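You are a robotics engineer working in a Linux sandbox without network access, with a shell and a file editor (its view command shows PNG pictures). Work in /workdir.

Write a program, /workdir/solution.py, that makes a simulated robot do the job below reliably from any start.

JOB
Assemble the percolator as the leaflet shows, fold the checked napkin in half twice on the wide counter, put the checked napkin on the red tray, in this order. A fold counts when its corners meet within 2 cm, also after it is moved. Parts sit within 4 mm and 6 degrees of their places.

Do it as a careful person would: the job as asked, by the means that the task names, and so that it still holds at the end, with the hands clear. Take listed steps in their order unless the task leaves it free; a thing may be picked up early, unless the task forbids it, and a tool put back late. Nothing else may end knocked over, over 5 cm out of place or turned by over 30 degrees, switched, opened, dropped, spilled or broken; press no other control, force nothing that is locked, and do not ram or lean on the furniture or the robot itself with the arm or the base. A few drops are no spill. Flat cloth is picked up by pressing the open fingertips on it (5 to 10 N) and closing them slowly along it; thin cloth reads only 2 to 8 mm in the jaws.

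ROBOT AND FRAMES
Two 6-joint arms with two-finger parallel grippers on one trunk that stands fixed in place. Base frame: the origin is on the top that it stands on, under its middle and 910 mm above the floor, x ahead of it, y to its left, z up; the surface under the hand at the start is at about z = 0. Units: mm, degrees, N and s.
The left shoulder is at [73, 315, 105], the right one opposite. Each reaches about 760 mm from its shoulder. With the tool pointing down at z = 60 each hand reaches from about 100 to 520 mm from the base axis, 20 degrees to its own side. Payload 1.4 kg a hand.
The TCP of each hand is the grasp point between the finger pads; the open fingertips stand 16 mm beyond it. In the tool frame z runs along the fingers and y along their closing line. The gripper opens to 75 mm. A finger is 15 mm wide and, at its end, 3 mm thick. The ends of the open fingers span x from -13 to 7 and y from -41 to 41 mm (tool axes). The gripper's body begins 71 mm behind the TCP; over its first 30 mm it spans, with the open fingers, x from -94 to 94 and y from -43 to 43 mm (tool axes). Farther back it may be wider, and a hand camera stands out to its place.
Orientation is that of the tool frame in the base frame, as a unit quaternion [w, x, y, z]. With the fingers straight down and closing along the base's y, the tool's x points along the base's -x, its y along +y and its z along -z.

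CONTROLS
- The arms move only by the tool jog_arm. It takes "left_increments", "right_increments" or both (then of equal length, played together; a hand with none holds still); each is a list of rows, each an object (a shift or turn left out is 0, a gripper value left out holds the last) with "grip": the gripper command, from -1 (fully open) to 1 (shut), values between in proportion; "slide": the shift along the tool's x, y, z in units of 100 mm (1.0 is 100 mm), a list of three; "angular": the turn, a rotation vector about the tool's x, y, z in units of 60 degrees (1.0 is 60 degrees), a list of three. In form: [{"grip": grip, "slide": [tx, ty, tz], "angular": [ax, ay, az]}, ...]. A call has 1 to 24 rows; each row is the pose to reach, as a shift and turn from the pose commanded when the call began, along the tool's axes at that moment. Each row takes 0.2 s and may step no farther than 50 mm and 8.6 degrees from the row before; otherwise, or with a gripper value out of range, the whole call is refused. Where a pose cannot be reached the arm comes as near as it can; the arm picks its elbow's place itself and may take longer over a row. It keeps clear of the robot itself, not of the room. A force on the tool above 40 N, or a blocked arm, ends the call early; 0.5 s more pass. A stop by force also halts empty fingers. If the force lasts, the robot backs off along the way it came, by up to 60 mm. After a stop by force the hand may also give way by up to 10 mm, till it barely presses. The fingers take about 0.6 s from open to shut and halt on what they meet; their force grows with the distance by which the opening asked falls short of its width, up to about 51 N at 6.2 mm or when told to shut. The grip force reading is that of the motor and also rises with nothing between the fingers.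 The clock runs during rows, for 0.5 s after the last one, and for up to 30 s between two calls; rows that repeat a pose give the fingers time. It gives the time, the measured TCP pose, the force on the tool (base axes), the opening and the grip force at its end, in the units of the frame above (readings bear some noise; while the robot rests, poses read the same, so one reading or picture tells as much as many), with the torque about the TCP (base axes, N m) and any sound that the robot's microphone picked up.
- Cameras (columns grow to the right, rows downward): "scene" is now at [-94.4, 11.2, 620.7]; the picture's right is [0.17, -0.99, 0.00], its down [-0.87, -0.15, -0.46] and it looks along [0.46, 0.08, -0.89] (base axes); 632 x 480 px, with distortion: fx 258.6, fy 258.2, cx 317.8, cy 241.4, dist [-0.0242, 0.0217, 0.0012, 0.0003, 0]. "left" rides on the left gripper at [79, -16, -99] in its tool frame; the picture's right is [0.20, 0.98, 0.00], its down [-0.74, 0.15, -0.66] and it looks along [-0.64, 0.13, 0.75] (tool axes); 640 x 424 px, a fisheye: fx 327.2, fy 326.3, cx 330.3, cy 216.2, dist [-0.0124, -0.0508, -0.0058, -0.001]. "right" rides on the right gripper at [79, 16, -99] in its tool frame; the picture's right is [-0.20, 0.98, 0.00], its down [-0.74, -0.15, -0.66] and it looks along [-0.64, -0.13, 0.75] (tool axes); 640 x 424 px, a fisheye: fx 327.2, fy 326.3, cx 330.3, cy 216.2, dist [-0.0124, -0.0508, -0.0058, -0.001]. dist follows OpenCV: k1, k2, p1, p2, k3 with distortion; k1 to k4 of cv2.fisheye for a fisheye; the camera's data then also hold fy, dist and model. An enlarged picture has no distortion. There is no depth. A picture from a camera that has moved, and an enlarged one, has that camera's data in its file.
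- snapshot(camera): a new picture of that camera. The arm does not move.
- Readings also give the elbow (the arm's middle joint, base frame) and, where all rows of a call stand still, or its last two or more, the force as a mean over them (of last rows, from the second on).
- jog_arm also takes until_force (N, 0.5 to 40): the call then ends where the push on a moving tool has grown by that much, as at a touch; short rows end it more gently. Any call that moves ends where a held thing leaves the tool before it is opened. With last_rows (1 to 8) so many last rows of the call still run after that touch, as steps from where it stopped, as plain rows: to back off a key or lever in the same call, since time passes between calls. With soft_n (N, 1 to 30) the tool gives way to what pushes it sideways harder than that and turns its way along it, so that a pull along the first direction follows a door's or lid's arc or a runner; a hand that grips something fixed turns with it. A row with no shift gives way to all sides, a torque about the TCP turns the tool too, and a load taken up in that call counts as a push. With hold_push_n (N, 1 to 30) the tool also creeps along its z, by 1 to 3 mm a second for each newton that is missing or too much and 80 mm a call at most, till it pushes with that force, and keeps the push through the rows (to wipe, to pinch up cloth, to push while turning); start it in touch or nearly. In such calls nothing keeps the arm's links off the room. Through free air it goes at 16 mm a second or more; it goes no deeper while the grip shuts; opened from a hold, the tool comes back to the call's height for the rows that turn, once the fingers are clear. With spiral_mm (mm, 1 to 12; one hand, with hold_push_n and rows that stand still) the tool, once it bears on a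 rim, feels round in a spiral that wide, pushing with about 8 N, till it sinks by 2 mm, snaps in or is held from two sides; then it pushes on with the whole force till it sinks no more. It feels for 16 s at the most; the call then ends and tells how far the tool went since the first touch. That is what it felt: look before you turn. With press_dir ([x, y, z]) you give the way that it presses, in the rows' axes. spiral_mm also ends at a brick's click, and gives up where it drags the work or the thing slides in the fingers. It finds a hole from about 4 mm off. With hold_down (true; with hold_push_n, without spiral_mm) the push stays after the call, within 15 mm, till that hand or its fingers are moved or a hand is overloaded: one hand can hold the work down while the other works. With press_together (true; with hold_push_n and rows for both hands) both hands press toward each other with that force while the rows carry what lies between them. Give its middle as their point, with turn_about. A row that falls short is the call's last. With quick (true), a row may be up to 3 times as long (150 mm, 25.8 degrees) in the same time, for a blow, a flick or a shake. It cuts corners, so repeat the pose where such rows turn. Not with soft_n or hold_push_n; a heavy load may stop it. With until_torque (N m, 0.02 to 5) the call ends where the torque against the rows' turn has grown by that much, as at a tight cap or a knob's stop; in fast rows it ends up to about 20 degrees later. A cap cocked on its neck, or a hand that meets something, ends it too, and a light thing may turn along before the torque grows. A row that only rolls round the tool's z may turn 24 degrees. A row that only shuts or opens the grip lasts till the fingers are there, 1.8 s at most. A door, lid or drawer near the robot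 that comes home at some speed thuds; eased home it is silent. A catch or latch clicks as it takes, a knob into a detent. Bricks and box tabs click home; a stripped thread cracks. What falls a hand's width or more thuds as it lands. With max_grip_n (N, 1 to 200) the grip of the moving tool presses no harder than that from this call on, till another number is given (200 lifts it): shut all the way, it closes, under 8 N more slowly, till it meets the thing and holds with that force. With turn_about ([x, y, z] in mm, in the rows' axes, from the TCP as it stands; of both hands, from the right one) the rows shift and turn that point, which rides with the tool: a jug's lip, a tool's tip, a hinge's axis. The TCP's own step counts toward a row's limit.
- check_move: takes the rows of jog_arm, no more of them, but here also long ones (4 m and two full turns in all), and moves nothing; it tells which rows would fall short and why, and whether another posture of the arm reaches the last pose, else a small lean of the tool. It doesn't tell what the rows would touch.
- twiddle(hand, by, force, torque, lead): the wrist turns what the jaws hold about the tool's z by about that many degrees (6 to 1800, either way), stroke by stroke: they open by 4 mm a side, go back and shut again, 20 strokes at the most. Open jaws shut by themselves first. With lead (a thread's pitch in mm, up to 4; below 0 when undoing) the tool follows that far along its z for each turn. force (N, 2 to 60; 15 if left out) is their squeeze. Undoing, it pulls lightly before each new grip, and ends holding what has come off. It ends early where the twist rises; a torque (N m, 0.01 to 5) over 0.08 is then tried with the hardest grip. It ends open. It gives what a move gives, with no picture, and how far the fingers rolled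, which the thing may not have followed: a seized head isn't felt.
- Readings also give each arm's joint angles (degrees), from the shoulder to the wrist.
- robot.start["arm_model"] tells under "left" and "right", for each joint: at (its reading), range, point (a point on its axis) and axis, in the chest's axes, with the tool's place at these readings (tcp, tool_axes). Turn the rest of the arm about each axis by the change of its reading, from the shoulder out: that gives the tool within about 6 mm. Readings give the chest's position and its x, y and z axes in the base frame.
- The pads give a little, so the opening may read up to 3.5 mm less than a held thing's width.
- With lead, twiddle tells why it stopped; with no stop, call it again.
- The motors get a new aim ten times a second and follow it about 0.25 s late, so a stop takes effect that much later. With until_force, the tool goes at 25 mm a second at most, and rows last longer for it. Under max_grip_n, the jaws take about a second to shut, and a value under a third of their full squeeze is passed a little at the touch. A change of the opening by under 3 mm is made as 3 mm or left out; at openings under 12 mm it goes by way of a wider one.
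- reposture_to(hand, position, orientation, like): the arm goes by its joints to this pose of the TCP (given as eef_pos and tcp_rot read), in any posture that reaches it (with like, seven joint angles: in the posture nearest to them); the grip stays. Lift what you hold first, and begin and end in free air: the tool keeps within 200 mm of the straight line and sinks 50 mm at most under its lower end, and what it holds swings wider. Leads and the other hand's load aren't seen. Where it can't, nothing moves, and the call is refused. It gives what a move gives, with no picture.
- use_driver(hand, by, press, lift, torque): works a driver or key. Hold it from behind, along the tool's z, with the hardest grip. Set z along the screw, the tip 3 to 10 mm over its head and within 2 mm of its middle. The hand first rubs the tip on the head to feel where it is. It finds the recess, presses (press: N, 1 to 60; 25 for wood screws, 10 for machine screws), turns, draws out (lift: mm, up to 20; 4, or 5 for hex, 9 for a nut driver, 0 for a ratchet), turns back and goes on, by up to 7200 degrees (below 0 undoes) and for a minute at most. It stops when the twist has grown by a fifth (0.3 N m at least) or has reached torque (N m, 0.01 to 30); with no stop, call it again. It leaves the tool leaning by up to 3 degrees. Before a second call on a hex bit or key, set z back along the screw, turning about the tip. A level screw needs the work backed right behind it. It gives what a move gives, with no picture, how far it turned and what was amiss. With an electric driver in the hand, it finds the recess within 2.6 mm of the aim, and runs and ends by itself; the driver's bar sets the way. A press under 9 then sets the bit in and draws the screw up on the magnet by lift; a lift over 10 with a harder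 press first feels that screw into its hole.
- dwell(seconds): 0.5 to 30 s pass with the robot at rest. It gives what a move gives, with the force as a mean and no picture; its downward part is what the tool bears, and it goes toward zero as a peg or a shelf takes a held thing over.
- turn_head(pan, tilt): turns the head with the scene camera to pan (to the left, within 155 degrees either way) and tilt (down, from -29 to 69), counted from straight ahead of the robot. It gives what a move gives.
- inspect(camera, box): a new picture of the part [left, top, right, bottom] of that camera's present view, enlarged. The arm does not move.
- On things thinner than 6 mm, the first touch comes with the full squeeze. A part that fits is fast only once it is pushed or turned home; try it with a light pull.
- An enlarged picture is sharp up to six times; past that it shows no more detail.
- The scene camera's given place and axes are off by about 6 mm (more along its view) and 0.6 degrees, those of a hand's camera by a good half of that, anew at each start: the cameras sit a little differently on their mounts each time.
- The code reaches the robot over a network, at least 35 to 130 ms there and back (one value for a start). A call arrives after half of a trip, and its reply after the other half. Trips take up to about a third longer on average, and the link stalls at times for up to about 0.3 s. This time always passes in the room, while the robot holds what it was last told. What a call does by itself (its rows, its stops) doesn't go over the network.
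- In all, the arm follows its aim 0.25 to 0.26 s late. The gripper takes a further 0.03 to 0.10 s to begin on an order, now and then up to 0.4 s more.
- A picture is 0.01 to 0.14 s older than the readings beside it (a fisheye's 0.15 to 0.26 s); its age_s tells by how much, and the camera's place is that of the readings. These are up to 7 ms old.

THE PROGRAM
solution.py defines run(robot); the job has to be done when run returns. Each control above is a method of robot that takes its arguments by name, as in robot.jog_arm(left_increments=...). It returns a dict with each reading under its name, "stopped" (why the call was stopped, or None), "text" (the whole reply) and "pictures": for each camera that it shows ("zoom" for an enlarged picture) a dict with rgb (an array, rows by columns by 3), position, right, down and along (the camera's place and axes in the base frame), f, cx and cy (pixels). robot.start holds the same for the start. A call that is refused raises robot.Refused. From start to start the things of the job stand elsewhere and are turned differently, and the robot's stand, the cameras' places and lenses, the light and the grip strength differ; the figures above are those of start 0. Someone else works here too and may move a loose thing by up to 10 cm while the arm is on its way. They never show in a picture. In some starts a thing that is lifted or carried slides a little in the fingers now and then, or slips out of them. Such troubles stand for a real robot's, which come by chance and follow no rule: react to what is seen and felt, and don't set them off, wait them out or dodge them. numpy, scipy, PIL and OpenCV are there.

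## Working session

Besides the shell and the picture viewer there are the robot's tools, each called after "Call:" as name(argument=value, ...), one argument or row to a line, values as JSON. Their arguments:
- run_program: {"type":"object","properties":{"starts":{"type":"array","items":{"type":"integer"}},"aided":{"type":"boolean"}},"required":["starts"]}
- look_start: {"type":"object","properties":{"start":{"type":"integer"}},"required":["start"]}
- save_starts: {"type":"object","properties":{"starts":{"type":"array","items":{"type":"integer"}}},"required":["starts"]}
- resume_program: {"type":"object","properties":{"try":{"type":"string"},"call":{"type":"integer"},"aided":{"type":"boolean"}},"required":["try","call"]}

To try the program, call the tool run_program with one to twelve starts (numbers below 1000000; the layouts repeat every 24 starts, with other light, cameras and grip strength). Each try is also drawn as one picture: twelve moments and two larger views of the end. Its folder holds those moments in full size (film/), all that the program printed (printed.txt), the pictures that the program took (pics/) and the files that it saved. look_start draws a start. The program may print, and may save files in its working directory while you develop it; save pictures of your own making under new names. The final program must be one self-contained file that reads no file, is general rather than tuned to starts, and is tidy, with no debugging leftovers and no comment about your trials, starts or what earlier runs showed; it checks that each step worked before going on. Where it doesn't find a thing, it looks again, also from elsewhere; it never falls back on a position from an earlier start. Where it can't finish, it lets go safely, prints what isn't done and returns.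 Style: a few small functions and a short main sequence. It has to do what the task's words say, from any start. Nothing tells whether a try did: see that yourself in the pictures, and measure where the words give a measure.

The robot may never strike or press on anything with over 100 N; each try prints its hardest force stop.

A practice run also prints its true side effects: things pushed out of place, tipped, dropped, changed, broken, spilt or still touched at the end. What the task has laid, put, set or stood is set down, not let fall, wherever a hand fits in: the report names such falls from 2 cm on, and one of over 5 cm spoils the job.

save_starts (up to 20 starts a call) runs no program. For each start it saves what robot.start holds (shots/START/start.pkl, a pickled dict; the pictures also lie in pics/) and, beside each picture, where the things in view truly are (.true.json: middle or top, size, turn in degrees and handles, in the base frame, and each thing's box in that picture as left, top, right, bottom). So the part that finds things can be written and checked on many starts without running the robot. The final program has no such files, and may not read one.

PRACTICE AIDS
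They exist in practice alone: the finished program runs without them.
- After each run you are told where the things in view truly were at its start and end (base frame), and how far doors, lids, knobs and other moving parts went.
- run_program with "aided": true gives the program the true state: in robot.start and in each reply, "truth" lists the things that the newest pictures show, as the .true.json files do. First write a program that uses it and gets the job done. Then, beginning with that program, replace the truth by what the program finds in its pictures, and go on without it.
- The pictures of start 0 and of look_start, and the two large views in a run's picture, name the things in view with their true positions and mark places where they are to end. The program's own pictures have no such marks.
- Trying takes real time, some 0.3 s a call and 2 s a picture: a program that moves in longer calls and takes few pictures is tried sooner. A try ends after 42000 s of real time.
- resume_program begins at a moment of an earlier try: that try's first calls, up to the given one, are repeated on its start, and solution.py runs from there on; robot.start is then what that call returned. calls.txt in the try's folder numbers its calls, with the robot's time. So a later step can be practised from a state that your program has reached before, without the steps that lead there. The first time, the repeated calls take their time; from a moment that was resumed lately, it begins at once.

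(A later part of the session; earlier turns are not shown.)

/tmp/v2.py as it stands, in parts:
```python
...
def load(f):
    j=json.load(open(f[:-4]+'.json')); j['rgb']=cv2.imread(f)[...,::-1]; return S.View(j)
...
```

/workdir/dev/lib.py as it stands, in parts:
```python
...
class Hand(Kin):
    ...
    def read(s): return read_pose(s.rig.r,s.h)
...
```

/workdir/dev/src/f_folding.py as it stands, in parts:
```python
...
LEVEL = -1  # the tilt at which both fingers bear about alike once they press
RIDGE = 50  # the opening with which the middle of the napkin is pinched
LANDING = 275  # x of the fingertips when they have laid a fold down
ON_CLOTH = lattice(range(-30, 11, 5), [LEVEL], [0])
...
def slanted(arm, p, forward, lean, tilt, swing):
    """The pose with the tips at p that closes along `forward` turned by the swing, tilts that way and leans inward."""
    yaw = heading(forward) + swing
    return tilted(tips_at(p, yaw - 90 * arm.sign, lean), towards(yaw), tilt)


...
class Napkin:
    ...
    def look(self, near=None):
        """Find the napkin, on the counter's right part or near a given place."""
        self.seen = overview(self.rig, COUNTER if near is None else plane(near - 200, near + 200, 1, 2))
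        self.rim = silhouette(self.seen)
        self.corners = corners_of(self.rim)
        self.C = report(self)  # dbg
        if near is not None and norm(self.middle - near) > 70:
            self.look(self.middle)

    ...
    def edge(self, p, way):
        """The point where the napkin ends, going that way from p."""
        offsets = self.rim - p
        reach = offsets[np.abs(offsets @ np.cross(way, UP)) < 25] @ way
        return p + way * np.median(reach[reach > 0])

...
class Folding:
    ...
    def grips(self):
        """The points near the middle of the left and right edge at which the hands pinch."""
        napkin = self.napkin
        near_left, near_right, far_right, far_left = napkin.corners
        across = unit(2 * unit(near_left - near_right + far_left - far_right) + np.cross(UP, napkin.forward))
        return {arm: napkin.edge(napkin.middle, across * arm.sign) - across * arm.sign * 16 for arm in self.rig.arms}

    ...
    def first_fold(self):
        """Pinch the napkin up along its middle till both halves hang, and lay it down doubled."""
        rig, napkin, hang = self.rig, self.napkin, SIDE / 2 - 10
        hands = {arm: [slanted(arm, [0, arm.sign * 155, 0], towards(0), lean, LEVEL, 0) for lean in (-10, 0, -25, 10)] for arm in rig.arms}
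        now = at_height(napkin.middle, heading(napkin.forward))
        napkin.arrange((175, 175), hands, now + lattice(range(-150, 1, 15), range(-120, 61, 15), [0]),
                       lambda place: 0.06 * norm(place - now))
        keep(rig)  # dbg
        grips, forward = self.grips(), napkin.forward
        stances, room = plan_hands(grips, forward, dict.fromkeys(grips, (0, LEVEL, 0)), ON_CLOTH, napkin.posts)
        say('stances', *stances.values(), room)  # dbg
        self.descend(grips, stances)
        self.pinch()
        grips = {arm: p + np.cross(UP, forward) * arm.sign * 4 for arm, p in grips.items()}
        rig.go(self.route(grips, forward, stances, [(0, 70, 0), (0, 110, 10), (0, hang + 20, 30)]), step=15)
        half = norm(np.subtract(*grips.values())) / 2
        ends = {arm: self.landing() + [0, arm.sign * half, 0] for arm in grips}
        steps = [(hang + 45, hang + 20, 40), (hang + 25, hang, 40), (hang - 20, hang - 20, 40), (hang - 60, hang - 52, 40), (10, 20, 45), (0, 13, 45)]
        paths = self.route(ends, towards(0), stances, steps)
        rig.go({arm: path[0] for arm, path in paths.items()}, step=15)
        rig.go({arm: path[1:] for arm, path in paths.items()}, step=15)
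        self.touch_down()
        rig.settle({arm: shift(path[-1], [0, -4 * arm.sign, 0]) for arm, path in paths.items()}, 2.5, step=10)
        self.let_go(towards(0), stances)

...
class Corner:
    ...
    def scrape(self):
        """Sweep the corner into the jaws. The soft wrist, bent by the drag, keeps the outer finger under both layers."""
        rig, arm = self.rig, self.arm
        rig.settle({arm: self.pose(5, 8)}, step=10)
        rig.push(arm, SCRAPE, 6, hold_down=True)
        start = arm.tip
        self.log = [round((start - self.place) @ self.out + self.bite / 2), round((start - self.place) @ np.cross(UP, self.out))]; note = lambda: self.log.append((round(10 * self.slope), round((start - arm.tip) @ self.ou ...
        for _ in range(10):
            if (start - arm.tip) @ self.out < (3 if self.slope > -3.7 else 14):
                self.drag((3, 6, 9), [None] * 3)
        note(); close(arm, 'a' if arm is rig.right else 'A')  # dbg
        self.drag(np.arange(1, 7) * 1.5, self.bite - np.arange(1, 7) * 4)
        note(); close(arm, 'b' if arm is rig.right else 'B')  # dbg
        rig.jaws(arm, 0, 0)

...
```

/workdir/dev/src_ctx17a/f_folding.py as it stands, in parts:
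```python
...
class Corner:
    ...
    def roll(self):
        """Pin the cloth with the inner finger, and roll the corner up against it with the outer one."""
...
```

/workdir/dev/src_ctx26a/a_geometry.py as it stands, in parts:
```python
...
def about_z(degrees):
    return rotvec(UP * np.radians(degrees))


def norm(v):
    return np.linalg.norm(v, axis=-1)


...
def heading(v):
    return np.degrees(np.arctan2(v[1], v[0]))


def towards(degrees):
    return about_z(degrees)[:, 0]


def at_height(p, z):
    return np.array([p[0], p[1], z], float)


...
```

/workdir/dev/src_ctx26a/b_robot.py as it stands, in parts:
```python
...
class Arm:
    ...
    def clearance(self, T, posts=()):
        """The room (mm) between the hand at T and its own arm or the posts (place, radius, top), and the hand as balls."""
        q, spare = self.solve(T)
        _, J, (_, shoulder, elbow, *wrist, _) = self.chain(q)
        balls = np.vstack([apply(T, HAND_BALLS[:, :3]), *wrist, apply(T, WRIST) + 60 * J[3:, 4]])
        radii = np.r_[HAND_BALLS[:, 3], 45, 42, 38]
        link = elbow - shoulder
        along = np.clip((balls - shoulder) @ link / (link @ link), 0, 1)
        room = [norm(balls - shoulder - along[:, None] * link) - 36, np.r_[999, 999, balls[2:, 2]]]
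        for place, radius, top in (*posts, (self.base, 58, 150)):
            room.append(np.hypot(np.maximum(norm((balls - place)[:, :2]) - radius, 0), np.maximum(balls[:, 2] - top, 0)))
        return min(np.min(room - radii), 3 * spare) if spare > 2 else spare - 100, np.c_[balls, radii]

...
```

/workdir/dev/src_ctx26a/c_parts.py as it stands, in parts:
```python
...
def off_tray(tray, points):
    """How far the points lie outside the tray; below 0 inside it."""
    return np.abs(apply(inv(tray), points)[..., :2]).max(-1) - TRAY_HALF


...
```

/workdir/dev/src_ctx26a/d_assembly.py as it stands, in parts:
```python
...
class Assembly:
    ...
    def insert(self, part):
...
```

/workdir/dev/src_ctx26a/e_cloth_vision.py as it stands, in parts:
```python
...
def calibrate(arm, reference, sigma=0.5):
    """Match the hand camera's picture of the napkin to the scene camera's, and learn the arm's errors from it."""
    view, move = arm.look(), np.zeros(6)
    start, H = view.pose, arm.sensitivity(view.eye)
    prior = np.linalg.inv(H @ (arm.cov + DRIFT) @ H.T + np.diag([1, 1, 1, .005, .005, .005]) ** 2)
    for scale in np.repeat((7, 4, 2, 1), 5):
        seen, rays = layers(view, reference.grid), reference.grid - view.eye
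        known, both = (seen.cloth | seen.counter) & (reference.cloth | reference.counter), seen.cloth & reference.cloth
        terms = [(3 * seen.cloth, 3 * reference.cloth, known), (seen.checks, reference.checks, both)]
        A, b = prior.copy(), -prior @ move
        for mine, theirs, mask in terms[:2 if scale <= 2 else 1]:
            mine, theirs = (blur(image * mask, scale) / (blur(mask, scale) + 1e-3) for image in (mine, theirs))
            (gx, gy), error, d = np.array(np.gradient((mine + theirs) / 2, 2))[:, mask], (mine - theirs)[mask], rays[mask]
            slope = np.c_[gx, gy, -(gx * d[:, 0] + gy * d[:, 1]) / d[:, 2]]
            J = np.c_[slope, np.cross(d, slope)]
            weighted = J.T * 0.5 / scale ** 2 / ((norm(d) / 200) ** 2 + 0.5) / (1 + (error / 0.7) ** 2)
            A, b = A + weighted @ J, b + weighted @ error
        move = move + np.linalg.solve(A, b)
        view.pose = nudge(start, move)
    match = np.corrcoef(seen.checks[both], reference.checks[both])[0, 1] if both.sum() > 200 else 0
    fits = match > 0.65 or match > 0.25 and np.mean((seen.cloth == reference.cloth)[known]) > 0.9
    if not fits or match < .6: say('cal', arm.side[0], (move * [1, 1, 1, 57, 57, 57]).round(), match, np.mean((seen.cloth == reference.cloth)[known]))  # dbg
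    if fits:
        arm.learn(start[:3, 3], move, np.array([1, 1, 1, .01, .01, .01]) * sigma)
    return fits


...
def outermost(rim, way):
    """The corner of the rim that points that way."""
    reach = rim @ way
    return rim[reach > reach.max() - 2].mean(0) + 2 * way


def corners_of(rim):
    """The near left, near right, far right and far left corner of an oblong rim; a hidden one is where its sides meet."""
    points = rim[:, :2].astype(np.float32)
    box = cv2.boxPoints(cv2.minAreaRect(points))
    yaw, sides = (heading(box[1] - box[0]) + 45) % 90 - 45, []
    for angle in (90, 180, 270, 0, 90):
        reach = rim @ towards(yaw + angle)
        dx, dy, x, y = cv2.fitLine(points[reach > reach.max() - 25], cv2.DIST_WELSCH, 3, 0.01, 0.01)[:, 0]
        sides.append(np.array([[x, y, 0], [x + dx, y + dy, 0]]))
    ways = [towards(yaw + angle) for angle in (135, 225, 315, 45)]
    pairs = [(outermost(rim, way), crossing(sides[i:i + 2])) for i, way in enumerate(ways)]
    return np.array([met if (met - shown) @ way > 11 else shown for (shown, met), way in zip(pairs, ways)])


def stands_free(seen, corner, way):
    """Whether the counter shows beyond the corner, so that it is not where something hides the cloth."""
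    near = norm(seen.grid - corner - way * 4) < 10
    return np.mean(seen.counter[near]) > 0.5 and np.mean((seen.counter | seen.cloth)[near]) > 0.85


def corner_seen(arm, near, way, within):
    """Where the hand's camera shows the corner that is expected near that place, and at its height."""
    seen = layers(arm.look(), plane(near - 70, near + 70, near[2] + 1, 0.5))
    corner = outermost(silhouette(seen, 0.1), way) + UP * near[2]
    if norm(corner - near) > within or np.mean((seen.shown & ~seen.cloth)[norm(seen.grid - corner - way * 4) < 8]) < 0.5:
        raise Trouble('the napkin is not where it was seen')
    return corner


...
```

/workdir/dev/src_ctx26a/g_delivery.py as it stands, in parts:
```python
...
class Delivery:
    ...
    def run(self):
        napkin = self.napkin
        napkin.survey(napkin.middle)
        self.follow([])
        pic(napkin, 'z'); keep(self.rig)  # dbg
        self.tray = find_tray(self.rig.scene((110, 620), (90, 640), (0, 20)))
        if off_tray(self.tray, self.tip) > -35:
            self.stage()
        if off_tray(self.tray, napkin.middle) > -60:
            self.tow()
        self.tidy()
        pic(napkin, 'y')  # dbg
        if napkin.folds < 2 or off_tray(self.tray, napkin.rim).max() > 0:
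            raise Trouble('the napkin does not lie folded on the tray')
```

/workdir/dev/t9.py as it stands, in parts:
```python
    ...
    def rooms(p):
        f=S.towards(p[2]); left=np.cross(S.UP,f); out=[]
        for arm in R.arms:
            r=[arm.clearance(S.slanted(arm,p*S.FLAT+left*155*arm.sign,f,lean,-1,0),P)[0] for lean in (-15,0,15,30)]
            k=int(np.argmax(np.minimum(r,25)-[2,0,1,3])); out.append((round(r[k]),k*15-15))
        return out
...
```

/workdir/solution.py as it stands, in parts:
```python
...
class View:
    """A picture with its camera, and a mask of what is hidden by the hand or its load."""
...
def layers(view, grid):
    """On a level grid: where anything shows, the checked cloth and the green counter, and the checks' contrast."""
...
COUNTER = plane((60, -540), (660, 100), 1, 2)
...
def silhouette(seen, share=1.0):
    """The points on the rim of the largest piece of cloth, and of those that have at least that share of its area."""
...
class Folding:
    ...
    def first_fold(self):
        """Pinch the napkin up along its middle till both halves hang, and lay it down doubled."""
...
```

View /workdir/pics/m.png

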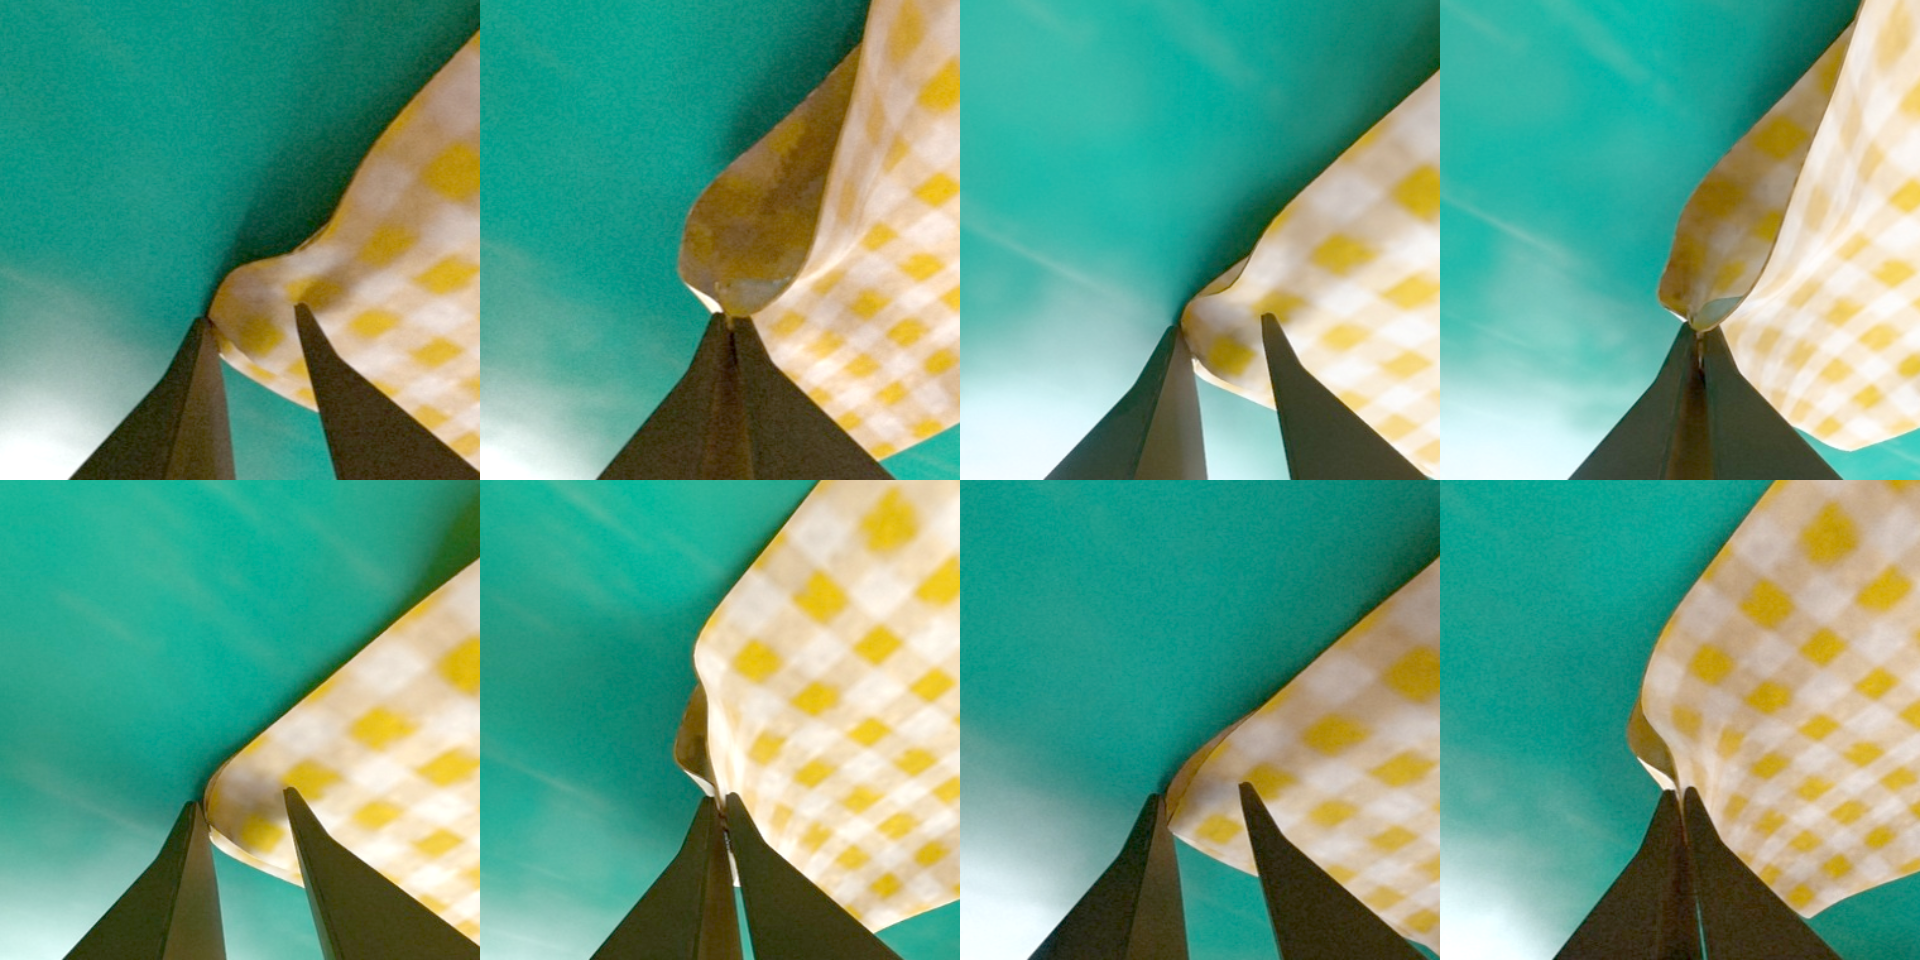

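```bash
cd /workdir && grep -vE "touch|mount" runs/170_start217/out.txt | head -32 | cut -c1-150; echo; tail -22 runs/170_start221/out.txt | grep -vE "touch" | head -12| cut -c1-150; echo; grep -vE "touch|mount" runs/170_start224/out.txt | head -12 | cut -c1-150;  python3 - <<'E'
import cv2,numpy as np,glob
a=[cv2.resize(cv2.imread(f),(384,292)) for f in sorted(glob.glob('runs/170_start217/s*_look.jpg'))[1:11]]
b=[cv2.resize(cv2.imread(f),(384,292)) for f in sorted(glob.glob('runs/170_start224/s*_look.jpg'))[1:4]+sorted(glob.glob('runs/170_start224/s*_[ue].jpg'))[-2:]]
cv2.imwrite('pics/m.png',np.vstack([np.hstack(a[:5]),np.hstack(a[5:]),np.hstack(b)]))
E
```

```text
ASM [ 2.5 -0.7 4. 0. ] [ 3.5 -0.7 48. 0. ] [ 3.5 -0.7 64. 0. ] [ 2.5 -1.7 100. 0. ] [ 0.5 0.3 109. 0. ] 206.90
assembled # 180
look [ 384. -232.] 9 [340. 341.] gaps z 3 # 181
arr 384 -232 9 -21 > 384 -262 8 1
approach right [ 384.5 -232.1] 98.89 0 62.00
slid [ 2. -30. 0.] 6
look [ 388. -262.] 8 [336. 339.] gaps z 4 # 204
arr 388 -262 8 6 > 384 -262 8 1
stances [ 0. -1. 0.] [-5. -1. 0.] -199
pinch 0.00 2.40
gath l e-16.5 t0.4 -2,0,-1/3 -3,-1,2/3 -4,-1,2/2 -4,0,1/1 -3,-4,2/5 asym 40
gath r e-1.2 t-1.2 6,7,6/6 13,8,2/8 19,9,-1/8 33,10,-13/8 27,2,-23/6 asym 3
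TROUBLE fold the fingers catch no cloth
look [ 392. -281.] 9 [317. 342.] gaps z 29 # 250
arr 392 -281 9 -199 > 391 -266 8 11
approach right [ 391.6 -281.2] 278.77 0 62.00
slid [ 3. 15. -0.] 3
look [ 394. -268.] 8 [315. 340.] gaps z 30 # 269
arr 394 -268 8 -200 > 391 -266 8 11
approach right [ 394.2 -267.7] 278.26 0 62.00
slid [2. 2. 1.] 11
look [ 394. -267.] 8 [315. 340.] gaps z 31 # 293
arr 394 -267 8 -200 > 391 -266 8 11
approach right [ 394.4 -267. ] 278.36 0 62.00
slid [-0. 1. 1.] 5
look [ 394. -267.] 8 [315. 340.] gaps z 31 # 311
arr 394 -267 8 -200 > 391 -266 8 11
approach right [ 394.4 -267. ] 278.36 0 62.00
slid [-0. 2. 1.] 5
look [ 393. -267.] 8 [313. 340.] gaps z 31 # 331
arr 393 -267 8 -200 > 391 -266 8 11
approach right [ 392.9 -267.2] 278.33 0 62.00

approach left [361.3 419. ] 300 0 39.77
cal l [-0. -5. 2. 1. -1. -2.] 0.20 0.98
TROUBLE run the napkin is not where it was seen
look [361. 421.] 12 [172. 192.] gaps 35 33 9 11 32 29 [[13,-12],[-7,16],[-13,7],[7,-10]] z 50 # 588
look [362. 421.] 12 [171. 194.] gaps 35 33 9 11 32 29 [[13,-12],[-7,15],[-13,6],[7,-10]] z 50 # 591
lane [362. 421. 12.] [340. 260. 6.] 40.22
approach left [361.8 420.7] 300 0 39.13
cal l [-1. -4. 3. 1. -1. -2.] 0.19 0.99
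TROUBLE run the napkin is not where it was seen
look [361. 419.] 13 [171. 196.] gaps 35 33 9 11 32 29 [[13,-12],[-7,16],[-13,7],[7,-10]] z 50 # 599
look [361. 421.] 12 [172. 192.] gaps 35 33 9 11 32 29 [[13,-12],[-7,16],[-13,7],[7,-10]] z 50 # 602
lane [361. 421. 12.] [340. 260. 6.] 40.22

ASM [ 1.4 -1. 4. 0. ] [ 2.4 -1. 48. 0. ] [ 1.4 -1. 64. 0. ] [ 2.4 -1. 100. 0. ] [ -0.6 0. 109. 0. ] 204.80
assembled # 183
look [ 338. -187.] 11 [343. 342.] gaps z 3 # 184
arr 338 -187 11 -8 > 278 -202 11 18
approach right [ 338.3 -187.1] 101.37 0 62.00
slid [-60. -15. 0.] 24
look [ 284. -206.] 11 [327. 340.] gaps z 4 # 228
arr 284 -206 11 17 > 278 -202 11 18
stances [ 0. -1. 0.] [ 0. -1. 0.] 16.58
pinch 2.30 2.10
gath l e4.9 t-1.2 -0,-0,0/-1 5,-1,-6/-1 9,-0,-11/-2 24,-0,-11/-5 29,-0,-18/-5 asym 2
gath r e-4.6 t-1.1 2,3,1/1 8,4,-2/2 16,6,-5/3 36,6,-67/3 39,-0,-62/4 asym -13
```

View /workdir/pics/m.png

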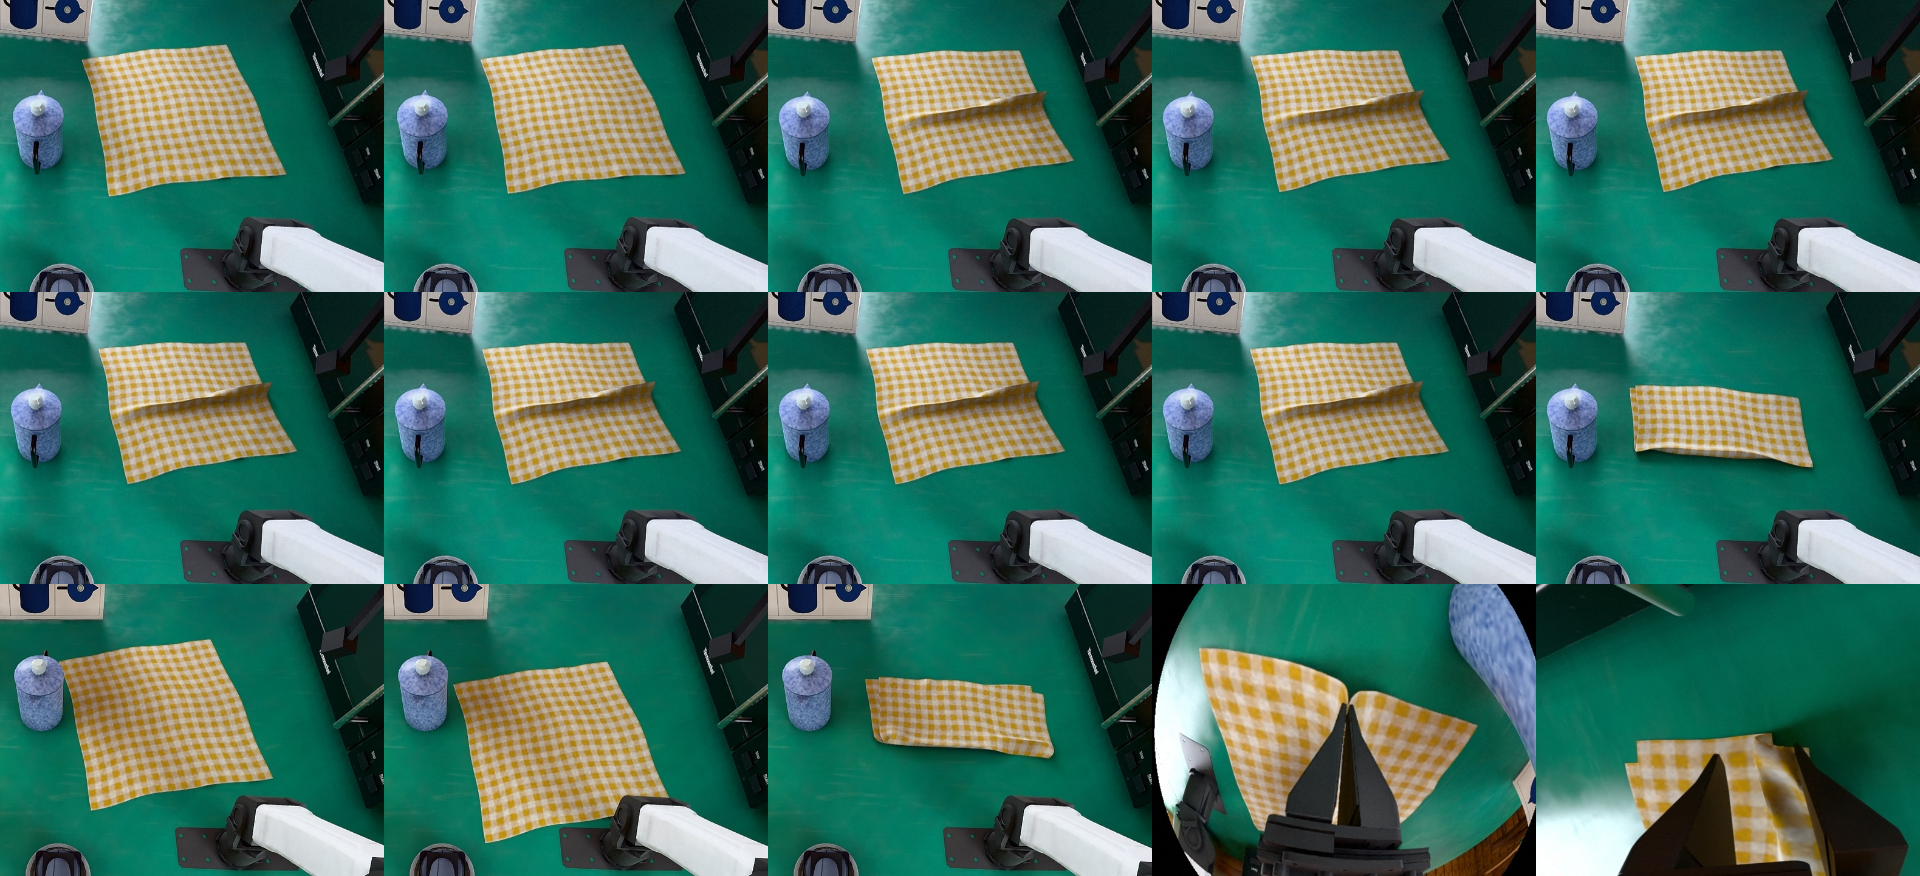

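```bash
cd /workdir && grep -n "clearance\|corners_of" dev/src/[cdg]_*.py; cat dev/rooms.py; python3 - <<'E'
import sys,re
sys.path.insert(0,'dev'); from ed import sub
s=open('dev/src/e_cloth_vision.py').read()
a=s.index('def corners_of(rim):'); b=s.index('def stands_free('); c=s.index('def corner_seen(')
new='''def corners_of(seen, rim):
    """The near left, near right, far right and far left corner of an oblong rim; a hidden one follows from the others."""
    box = cv2.boxPoints(cv2.minAreaRect(rim[:, :2].astype(np.float32)))
    ways = [towards((heading(box[1] - box[0]) + 45) % 90 + angle) for angle in (90, 180, 270, 0)]
    corners = np.array([outermost(rim, way) for way in ways])
    missing = [corners[i - 1] + corners[i - 3] - corners[i - 2] - corners[i] for i in range(4)]
    gains = [0 if stands_free(seen, corner, way) else rest @ way for corner, rest, way in zip(corners, missing, ways)]
    if max(gains) > 3:
        corners[np.argmax(gains)] += missing[np.argmax(gains)]
    return corners


'''
open('dev/src/e_cloth_vision.py','w').write(s[:a]+s[b:c]+new+s[c:])
sub('e_cloth_vision.py',"fits = match > 0.65 or match > 0.25 and np.mean((seen.cloth == reference.cloth)[known]) > 0.9","fits = match > 0 and match + 2 * np.mean((seen.cloth == reference.cloth)[known]) > 2.05")
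sub('f_folding.py',"corners_of(self.rim)","corners_of(self.seen, self.rim)",
"""        return {arm: napkin.edge(napkin.middle, across""","""        return {arm: napkin.edge(napkin.middle + napkin.forward * BEYOND[arm.side], across""",
"LANDING = 275","BEYOND = {'left': 3, 'right': -1}  # how far past the middle that is; the lower layer's corner is to stay uncovered\nLANDING = 275",
"""        hands = {arm: [slanted(arm, [0, arm.sign * 155, 0], towards(0), lean, LEVEL, 0) for lean in (-10, 0, -25, 10)] for arm in rig.arms}
        now = at_height(napkin.middle, heading(napkin.forward))
""","""        now = at_height(napkin.middle, heading(napkin.forward))
        hands = {arm: [slanted(arm, about_z(-now[2]) @ (p - napkin.middle), towards(0), lean, LEVEL, 0) for lean in (-10, 0, -25, 10)]
                 for arm, p in self.grips().items()}
""",
"(3 if self.slope > -3.7 else 14)","(DRAG[arm.side] if self.slope > -3.7 else 14)",
"LYING = ","DRAG = {'left': 3, 'right': 7}  # how far the open hand goes at least before it shuts\nLYING = ")
sub('g_delivery.py',"        if off_tray(self.tray, self.tip) > -35:\n","        if off_tray(self.tray, self.tip) > -35 and off_tray(self.tray, napkin.middle) > 0:\n")
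E
python3 - <<'E'
import pickle,numpy as np,glob
s=pickle.load(open(glob.glob('/workdir/shots/*/start.pkl')[0],'rb')); m=s['arm_model']['left']; P=np.array(m['point']); print(np.round(np.linalg.norm(np.diff(P[[0,1,3,4,5,6]],axis=0),axis=1),1), np.array(m['range'])[[0,1,3,4,5,6]].tolist())
E
```

```text
dev/src/d_assembly.py:44:                room = min(arm.clearance(T, [(self.pot, 48, 118)])[0] for T in poses)
import sys; sys.path.insert(0,'/workdir/dev')
from lanes import *
def one(s):
    posts,tray,d=layout(s); rig=rig_of(s); L=[]; S.say=lambda *a: L.append(a)
    A=Assembly(rig); A.pot=posts[0][0]
    for part in PARTS:
        t=[t for t in d if t['name'].endswith(part.name) and 'centre' in t]
        if t:
            with suppress(Trouble): A.choose_grasp(part,at_height(t[0]['centre'],4))
    out=f'{s} '+' '.join(f'{a[2][0]:.0f}' for a in L); L.clear()
    N=Napkin(rig); N.posts=posts; F=Folding(N)
    def stop(*a): raise Trouble()
    N.slide=stop; S.keep=stop
    N.corners=np.array([t for t in d if t['name']=='checked napkin'][0]['own_corners'])*FLAT
    with suppress(Trouble): F.first_fold()
    N.corners=np.array([[270,20,0],[270,-320,0],[440,-320,0],[440,20,0.]])
    with suppress(Trouble): F.second_fold()
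    return out+' | '+' | '.join(' '.join(map(str,a[4:])) for a in L)
if __name__=='__main__':
    with Pool(2) as p: print('\n'.join(p.map(one,range(24))))
[ 45.5 264.1 252.2  83.9  53.1] [[-148.0, 173.0], [-88.0, 118.0], [2.0, 175.0], [-88.0, 88.0], [2.0, 178.0], [-118.0, 118.0]]
```

```bash
cd /workdir && python3 - <<'E'
import sys,re
sys.path.insert(0,'dev'); from ed import sub
sub('b_robot.py',"        return min(np.min(room - radii), 3 * spare) if spare > 2 else spare - 100, np.c_[balls, radii]",
"        stretch = norm(link) + norm(wrist[0] - elbow) - norm(wrist[0] - shoulder)\n        return min(np.min(room - radii), 3 * spare, 3 * stretch - 20) if spare > 2 else spare - 100, np.c_[balls, radii]",
"The room (mm) between the hand at T and its own arm or the posts (place, radius, top), and the hand as balls.","The room (mm) of the hand at T to its arm, its limits and the posts (place, radius, top); and the hand as balls.")
s=open('dev/rooms.py').read().replace("    with suppress(Trouble): F.first_fold()","    N.rim=np.vstack([np.linspace(N.corners[i-1],N.corners[i],60) for i in range(4)])\n    with suppress(Trouble): F.first_fold()")
open('dev/rooms.py','w').write(s)
E
python3 dev/build.py && time python3 dev/rooms.py; cat > /tmp/c.py <<'E'
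import sys,glob,json; sys.path.insert(0,'/workdir')
from solution import *
for d in ('170_start224','169_start158','170_start217','170_start219','170_start221','169_start205'):
    for f in sorted(glob.glob(f'runs/{d}/pics/*_zoom.json')):
        j=json.load(open(f))
        if j['position'][2]<500 or j['f']>800: continue
        j['rgb']=cv2.imread(f[:-4]+'png')[...,::-1]; seen=layers(View(j),COUNTER)
        try: rim=silhouette(seen)
        except Trouble: continue
        if seen.shown.mean()<.95: continue
        C=corners_of(seen,rim); print(d,f[-13:-10],C.mean(0)[:2].round(),norm(C-np.roll(C,1,0)).round())
E
python3 /tmp/c.py
```

```text
1839 lines
0 3 12 12 12 12 | -3 > 282 -157 1 13 | -139 > 295 -170 0 21
1 12 12 11 11 12 | -20 > 385 -256 8 3 | -139 > 295 -180 0 20
2 11 12 12 12 11 | -199 > 317 -204 -2 14 | -139 > 295 -190 0 20
3 12 12 12 12 12 | 21 > 386 -164 20 21 | -139 > 295 -170 0 21
4 12 12 12 12 12 | 21 > 370 -198 3 21 | -139 > 295 -170 0 22
5 12 12 11 12 12 | 20 > 333 -195 14 20 | -139 > 295 -170 0 21
6 12 12 12 12 12 | -21 > 290 -142 0 16 | -139 > 295 -170 0 21
7 12 12 12 12 12 | -20 > 295 -189 8 15 | -139 > 295 -160 0 22
8 4 12 12 12 11 | -8 > 280 -251 10 16 | -139 > 295 -240 0 19
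9 7 12 11 12 12 | -9 > 340 -159 6 19 | -139 > 295 -170 0 21
10 -17 12 12 12 12 | 20 > 369 -123 -4 21 | -139 > 295 -130 0 22
11 12 12 12 12 11 | -13 > 320 -176 7 19 | -139 > 295 -180 0 21
12 12 12 11 11 12 | 5 > 324 -228 1 19 | -139 > 295 -240 0 20
13 12 12 12 11 12 | 10 > 421 -136 -5 17 | -139 > 295 -180 0 21
14 12 12 12 12 12 | -199 > 296 -237 -5 13 | -68 > 295 -250 0 20
15 10 12 12 12 11 | -35 > 312 -182 -11 5 | -139 > 295 -180 0 21
16 12 12 12 11 12 | 3 > 303 -245 0 20 | -140 > 295 -250 0 20
17 12 12 12 12 12 | 1 > 380 -207 10 18 | -139 > 295 -150 0 22
18 11 12 12 12 11 | 19 > 371 -252 7 19 | -139 > 295 -190 0 20
19 12 12 12 12 12 | -8 > 291 -157 0 19 | -139 > 295 -180 0 21
20 12 12 12 12 12 | 2 > 298 -200 -9 9 | -139 > 295 -170 0 21
21 12 12 12 12 12 | -14 > 291 -293 -2 14 | -139 > 295 -230 0 20
22 12 12 11 12 12 | -3 > 291 -158 2 18 | -139 > 295 -180 0 21
23 7 12 12 12 12 | -12 > 290 -202 0 5 | -139 > 295 -190 0 20
170_start224 005 [ 338. -188.] [344. 340. 343. 341.]
170_start224 214 [ 338. -187.] [344. 340. 343. 344.]
170_start224 261 [ 278. -206.] [339. 337. 339. 337.]
170_start224 305 [ 340. -250.] [145. 333. 153. 356.]
170_start224 306 [ 340. -250.] [145. 333. 153. 356.]
170_start224 349 [ 305. -211.] [364. 146. 364. 146.]
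170_start224 440 [ 351. -222.] [153. 181. 170. 163.]
169_start158 005 [ 413. -292.] [338. 338. 335. 336.]
169_start158 016 [ 413. -292.] [339. 338. 335. 335.]
169_start158 019 [ 413. -292.] [338. 338. 335. 336.]
169_start158 089 [ 312. -236.] [333. 333. 333. 333.]
169_start158 141 [ 330. -257.] [327. 337. 257. 325.]
169_start158 188 [ 306. -232.] [322. 338. 268. 328.]
169_start158 242 [ 341. -240.] [322. 336. 219. 332.]
170_start217 005 [ 385. -233.] [342. 343. 342. 343.]
170_start217 210 [ 384. -232.] [341. 342. 339. 339.]
170_start217 236 [ 388. -262.] [334. 344. 338. 334.]
170_start217 286 [ 404. -281.] [341. 345. 341. 345.]
170_start217 307 [ 407. -267.] [341. 343. 341. 343.]
170_start217 332 [ 407. -267.] [340. 344. 340. 344.]
170_start217 351 [ 407. -267.] [340. 344. 340. 344.]
170_start217 373 [ 393. -267.] [339. 344. 287. 336.]
170_start217 390 [ 393. -267.] [339. 344. 289. 334.]
170_start217 392 [ 406. -267.] [339. 344. 339. 344.]
170_start217 442 [ 334. -241.] [157. 338. 162. 351.]
170_start217 443 [ 334. -241.] [157. 338. 162. 351.]
170_start217 484 [ 297. -197.] [331. 166. 349. 164.]
170_start217 593 [ 356. -233.] [157. 183. 166. 177.]
170_start219 005 [ 364. -156.] [333. 334. 330. 330.]
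170_start219 218 [ 364. -156.] [334. 334. 328. 330.]
170_start219 270 [ 344. -171.] [154. 333. 155. 345.]
170_start219 272 [ 344. -171.] [154. 333. 155. 345.]
170_start219 318 [ 299. -160.] [319. 162. 338. 160.]
170_start219 408 [ 347. -176.] [160. 164. 165. 167.]
170_start221 005 [ 350. -208.] [350. 347. 346. 347.]
170_start221 218 [ 350. -208.] [350. 347. 346. 347.]
170_start221 275 [ 342. -206.] [165. 342. 169. 354.]
170_start221 276 [ 342. -206.] [165. 342. 169. 354.]
170_start221 334 [ 291. -195.] [334. 169. 352. 167.]
170_start221 452 [ 385. -222.] [168. 185. 167. 182.]
169_start205 005 [ 428. -168.] [340. 341. 340. 339.]
169_start205 016 [ 428. -167.] [340. 341. 340. 339.]
169_start205 019 [ 428. -167.] [338. 341. 340. 339.]
169_start205 077 [ 434. -166.] [326. 341. 331. 339.]
169_start205 126 [ 433. -173.] [334. 335. 329. 339.]
169_start205 170 [ 423. -174.] [315. 340. 335. 335.]
169_start205 222 [ 348. -208.] [198. 333. 147. 339.]
169_start205 223 [ 348. -208.] [198. 333. 147. 339.]
169_start205 260 [ 290. -188.] [312. 197. 312. 197.]
real	0m40.271s
user	1m17.929s
sys	0m0.166s
```

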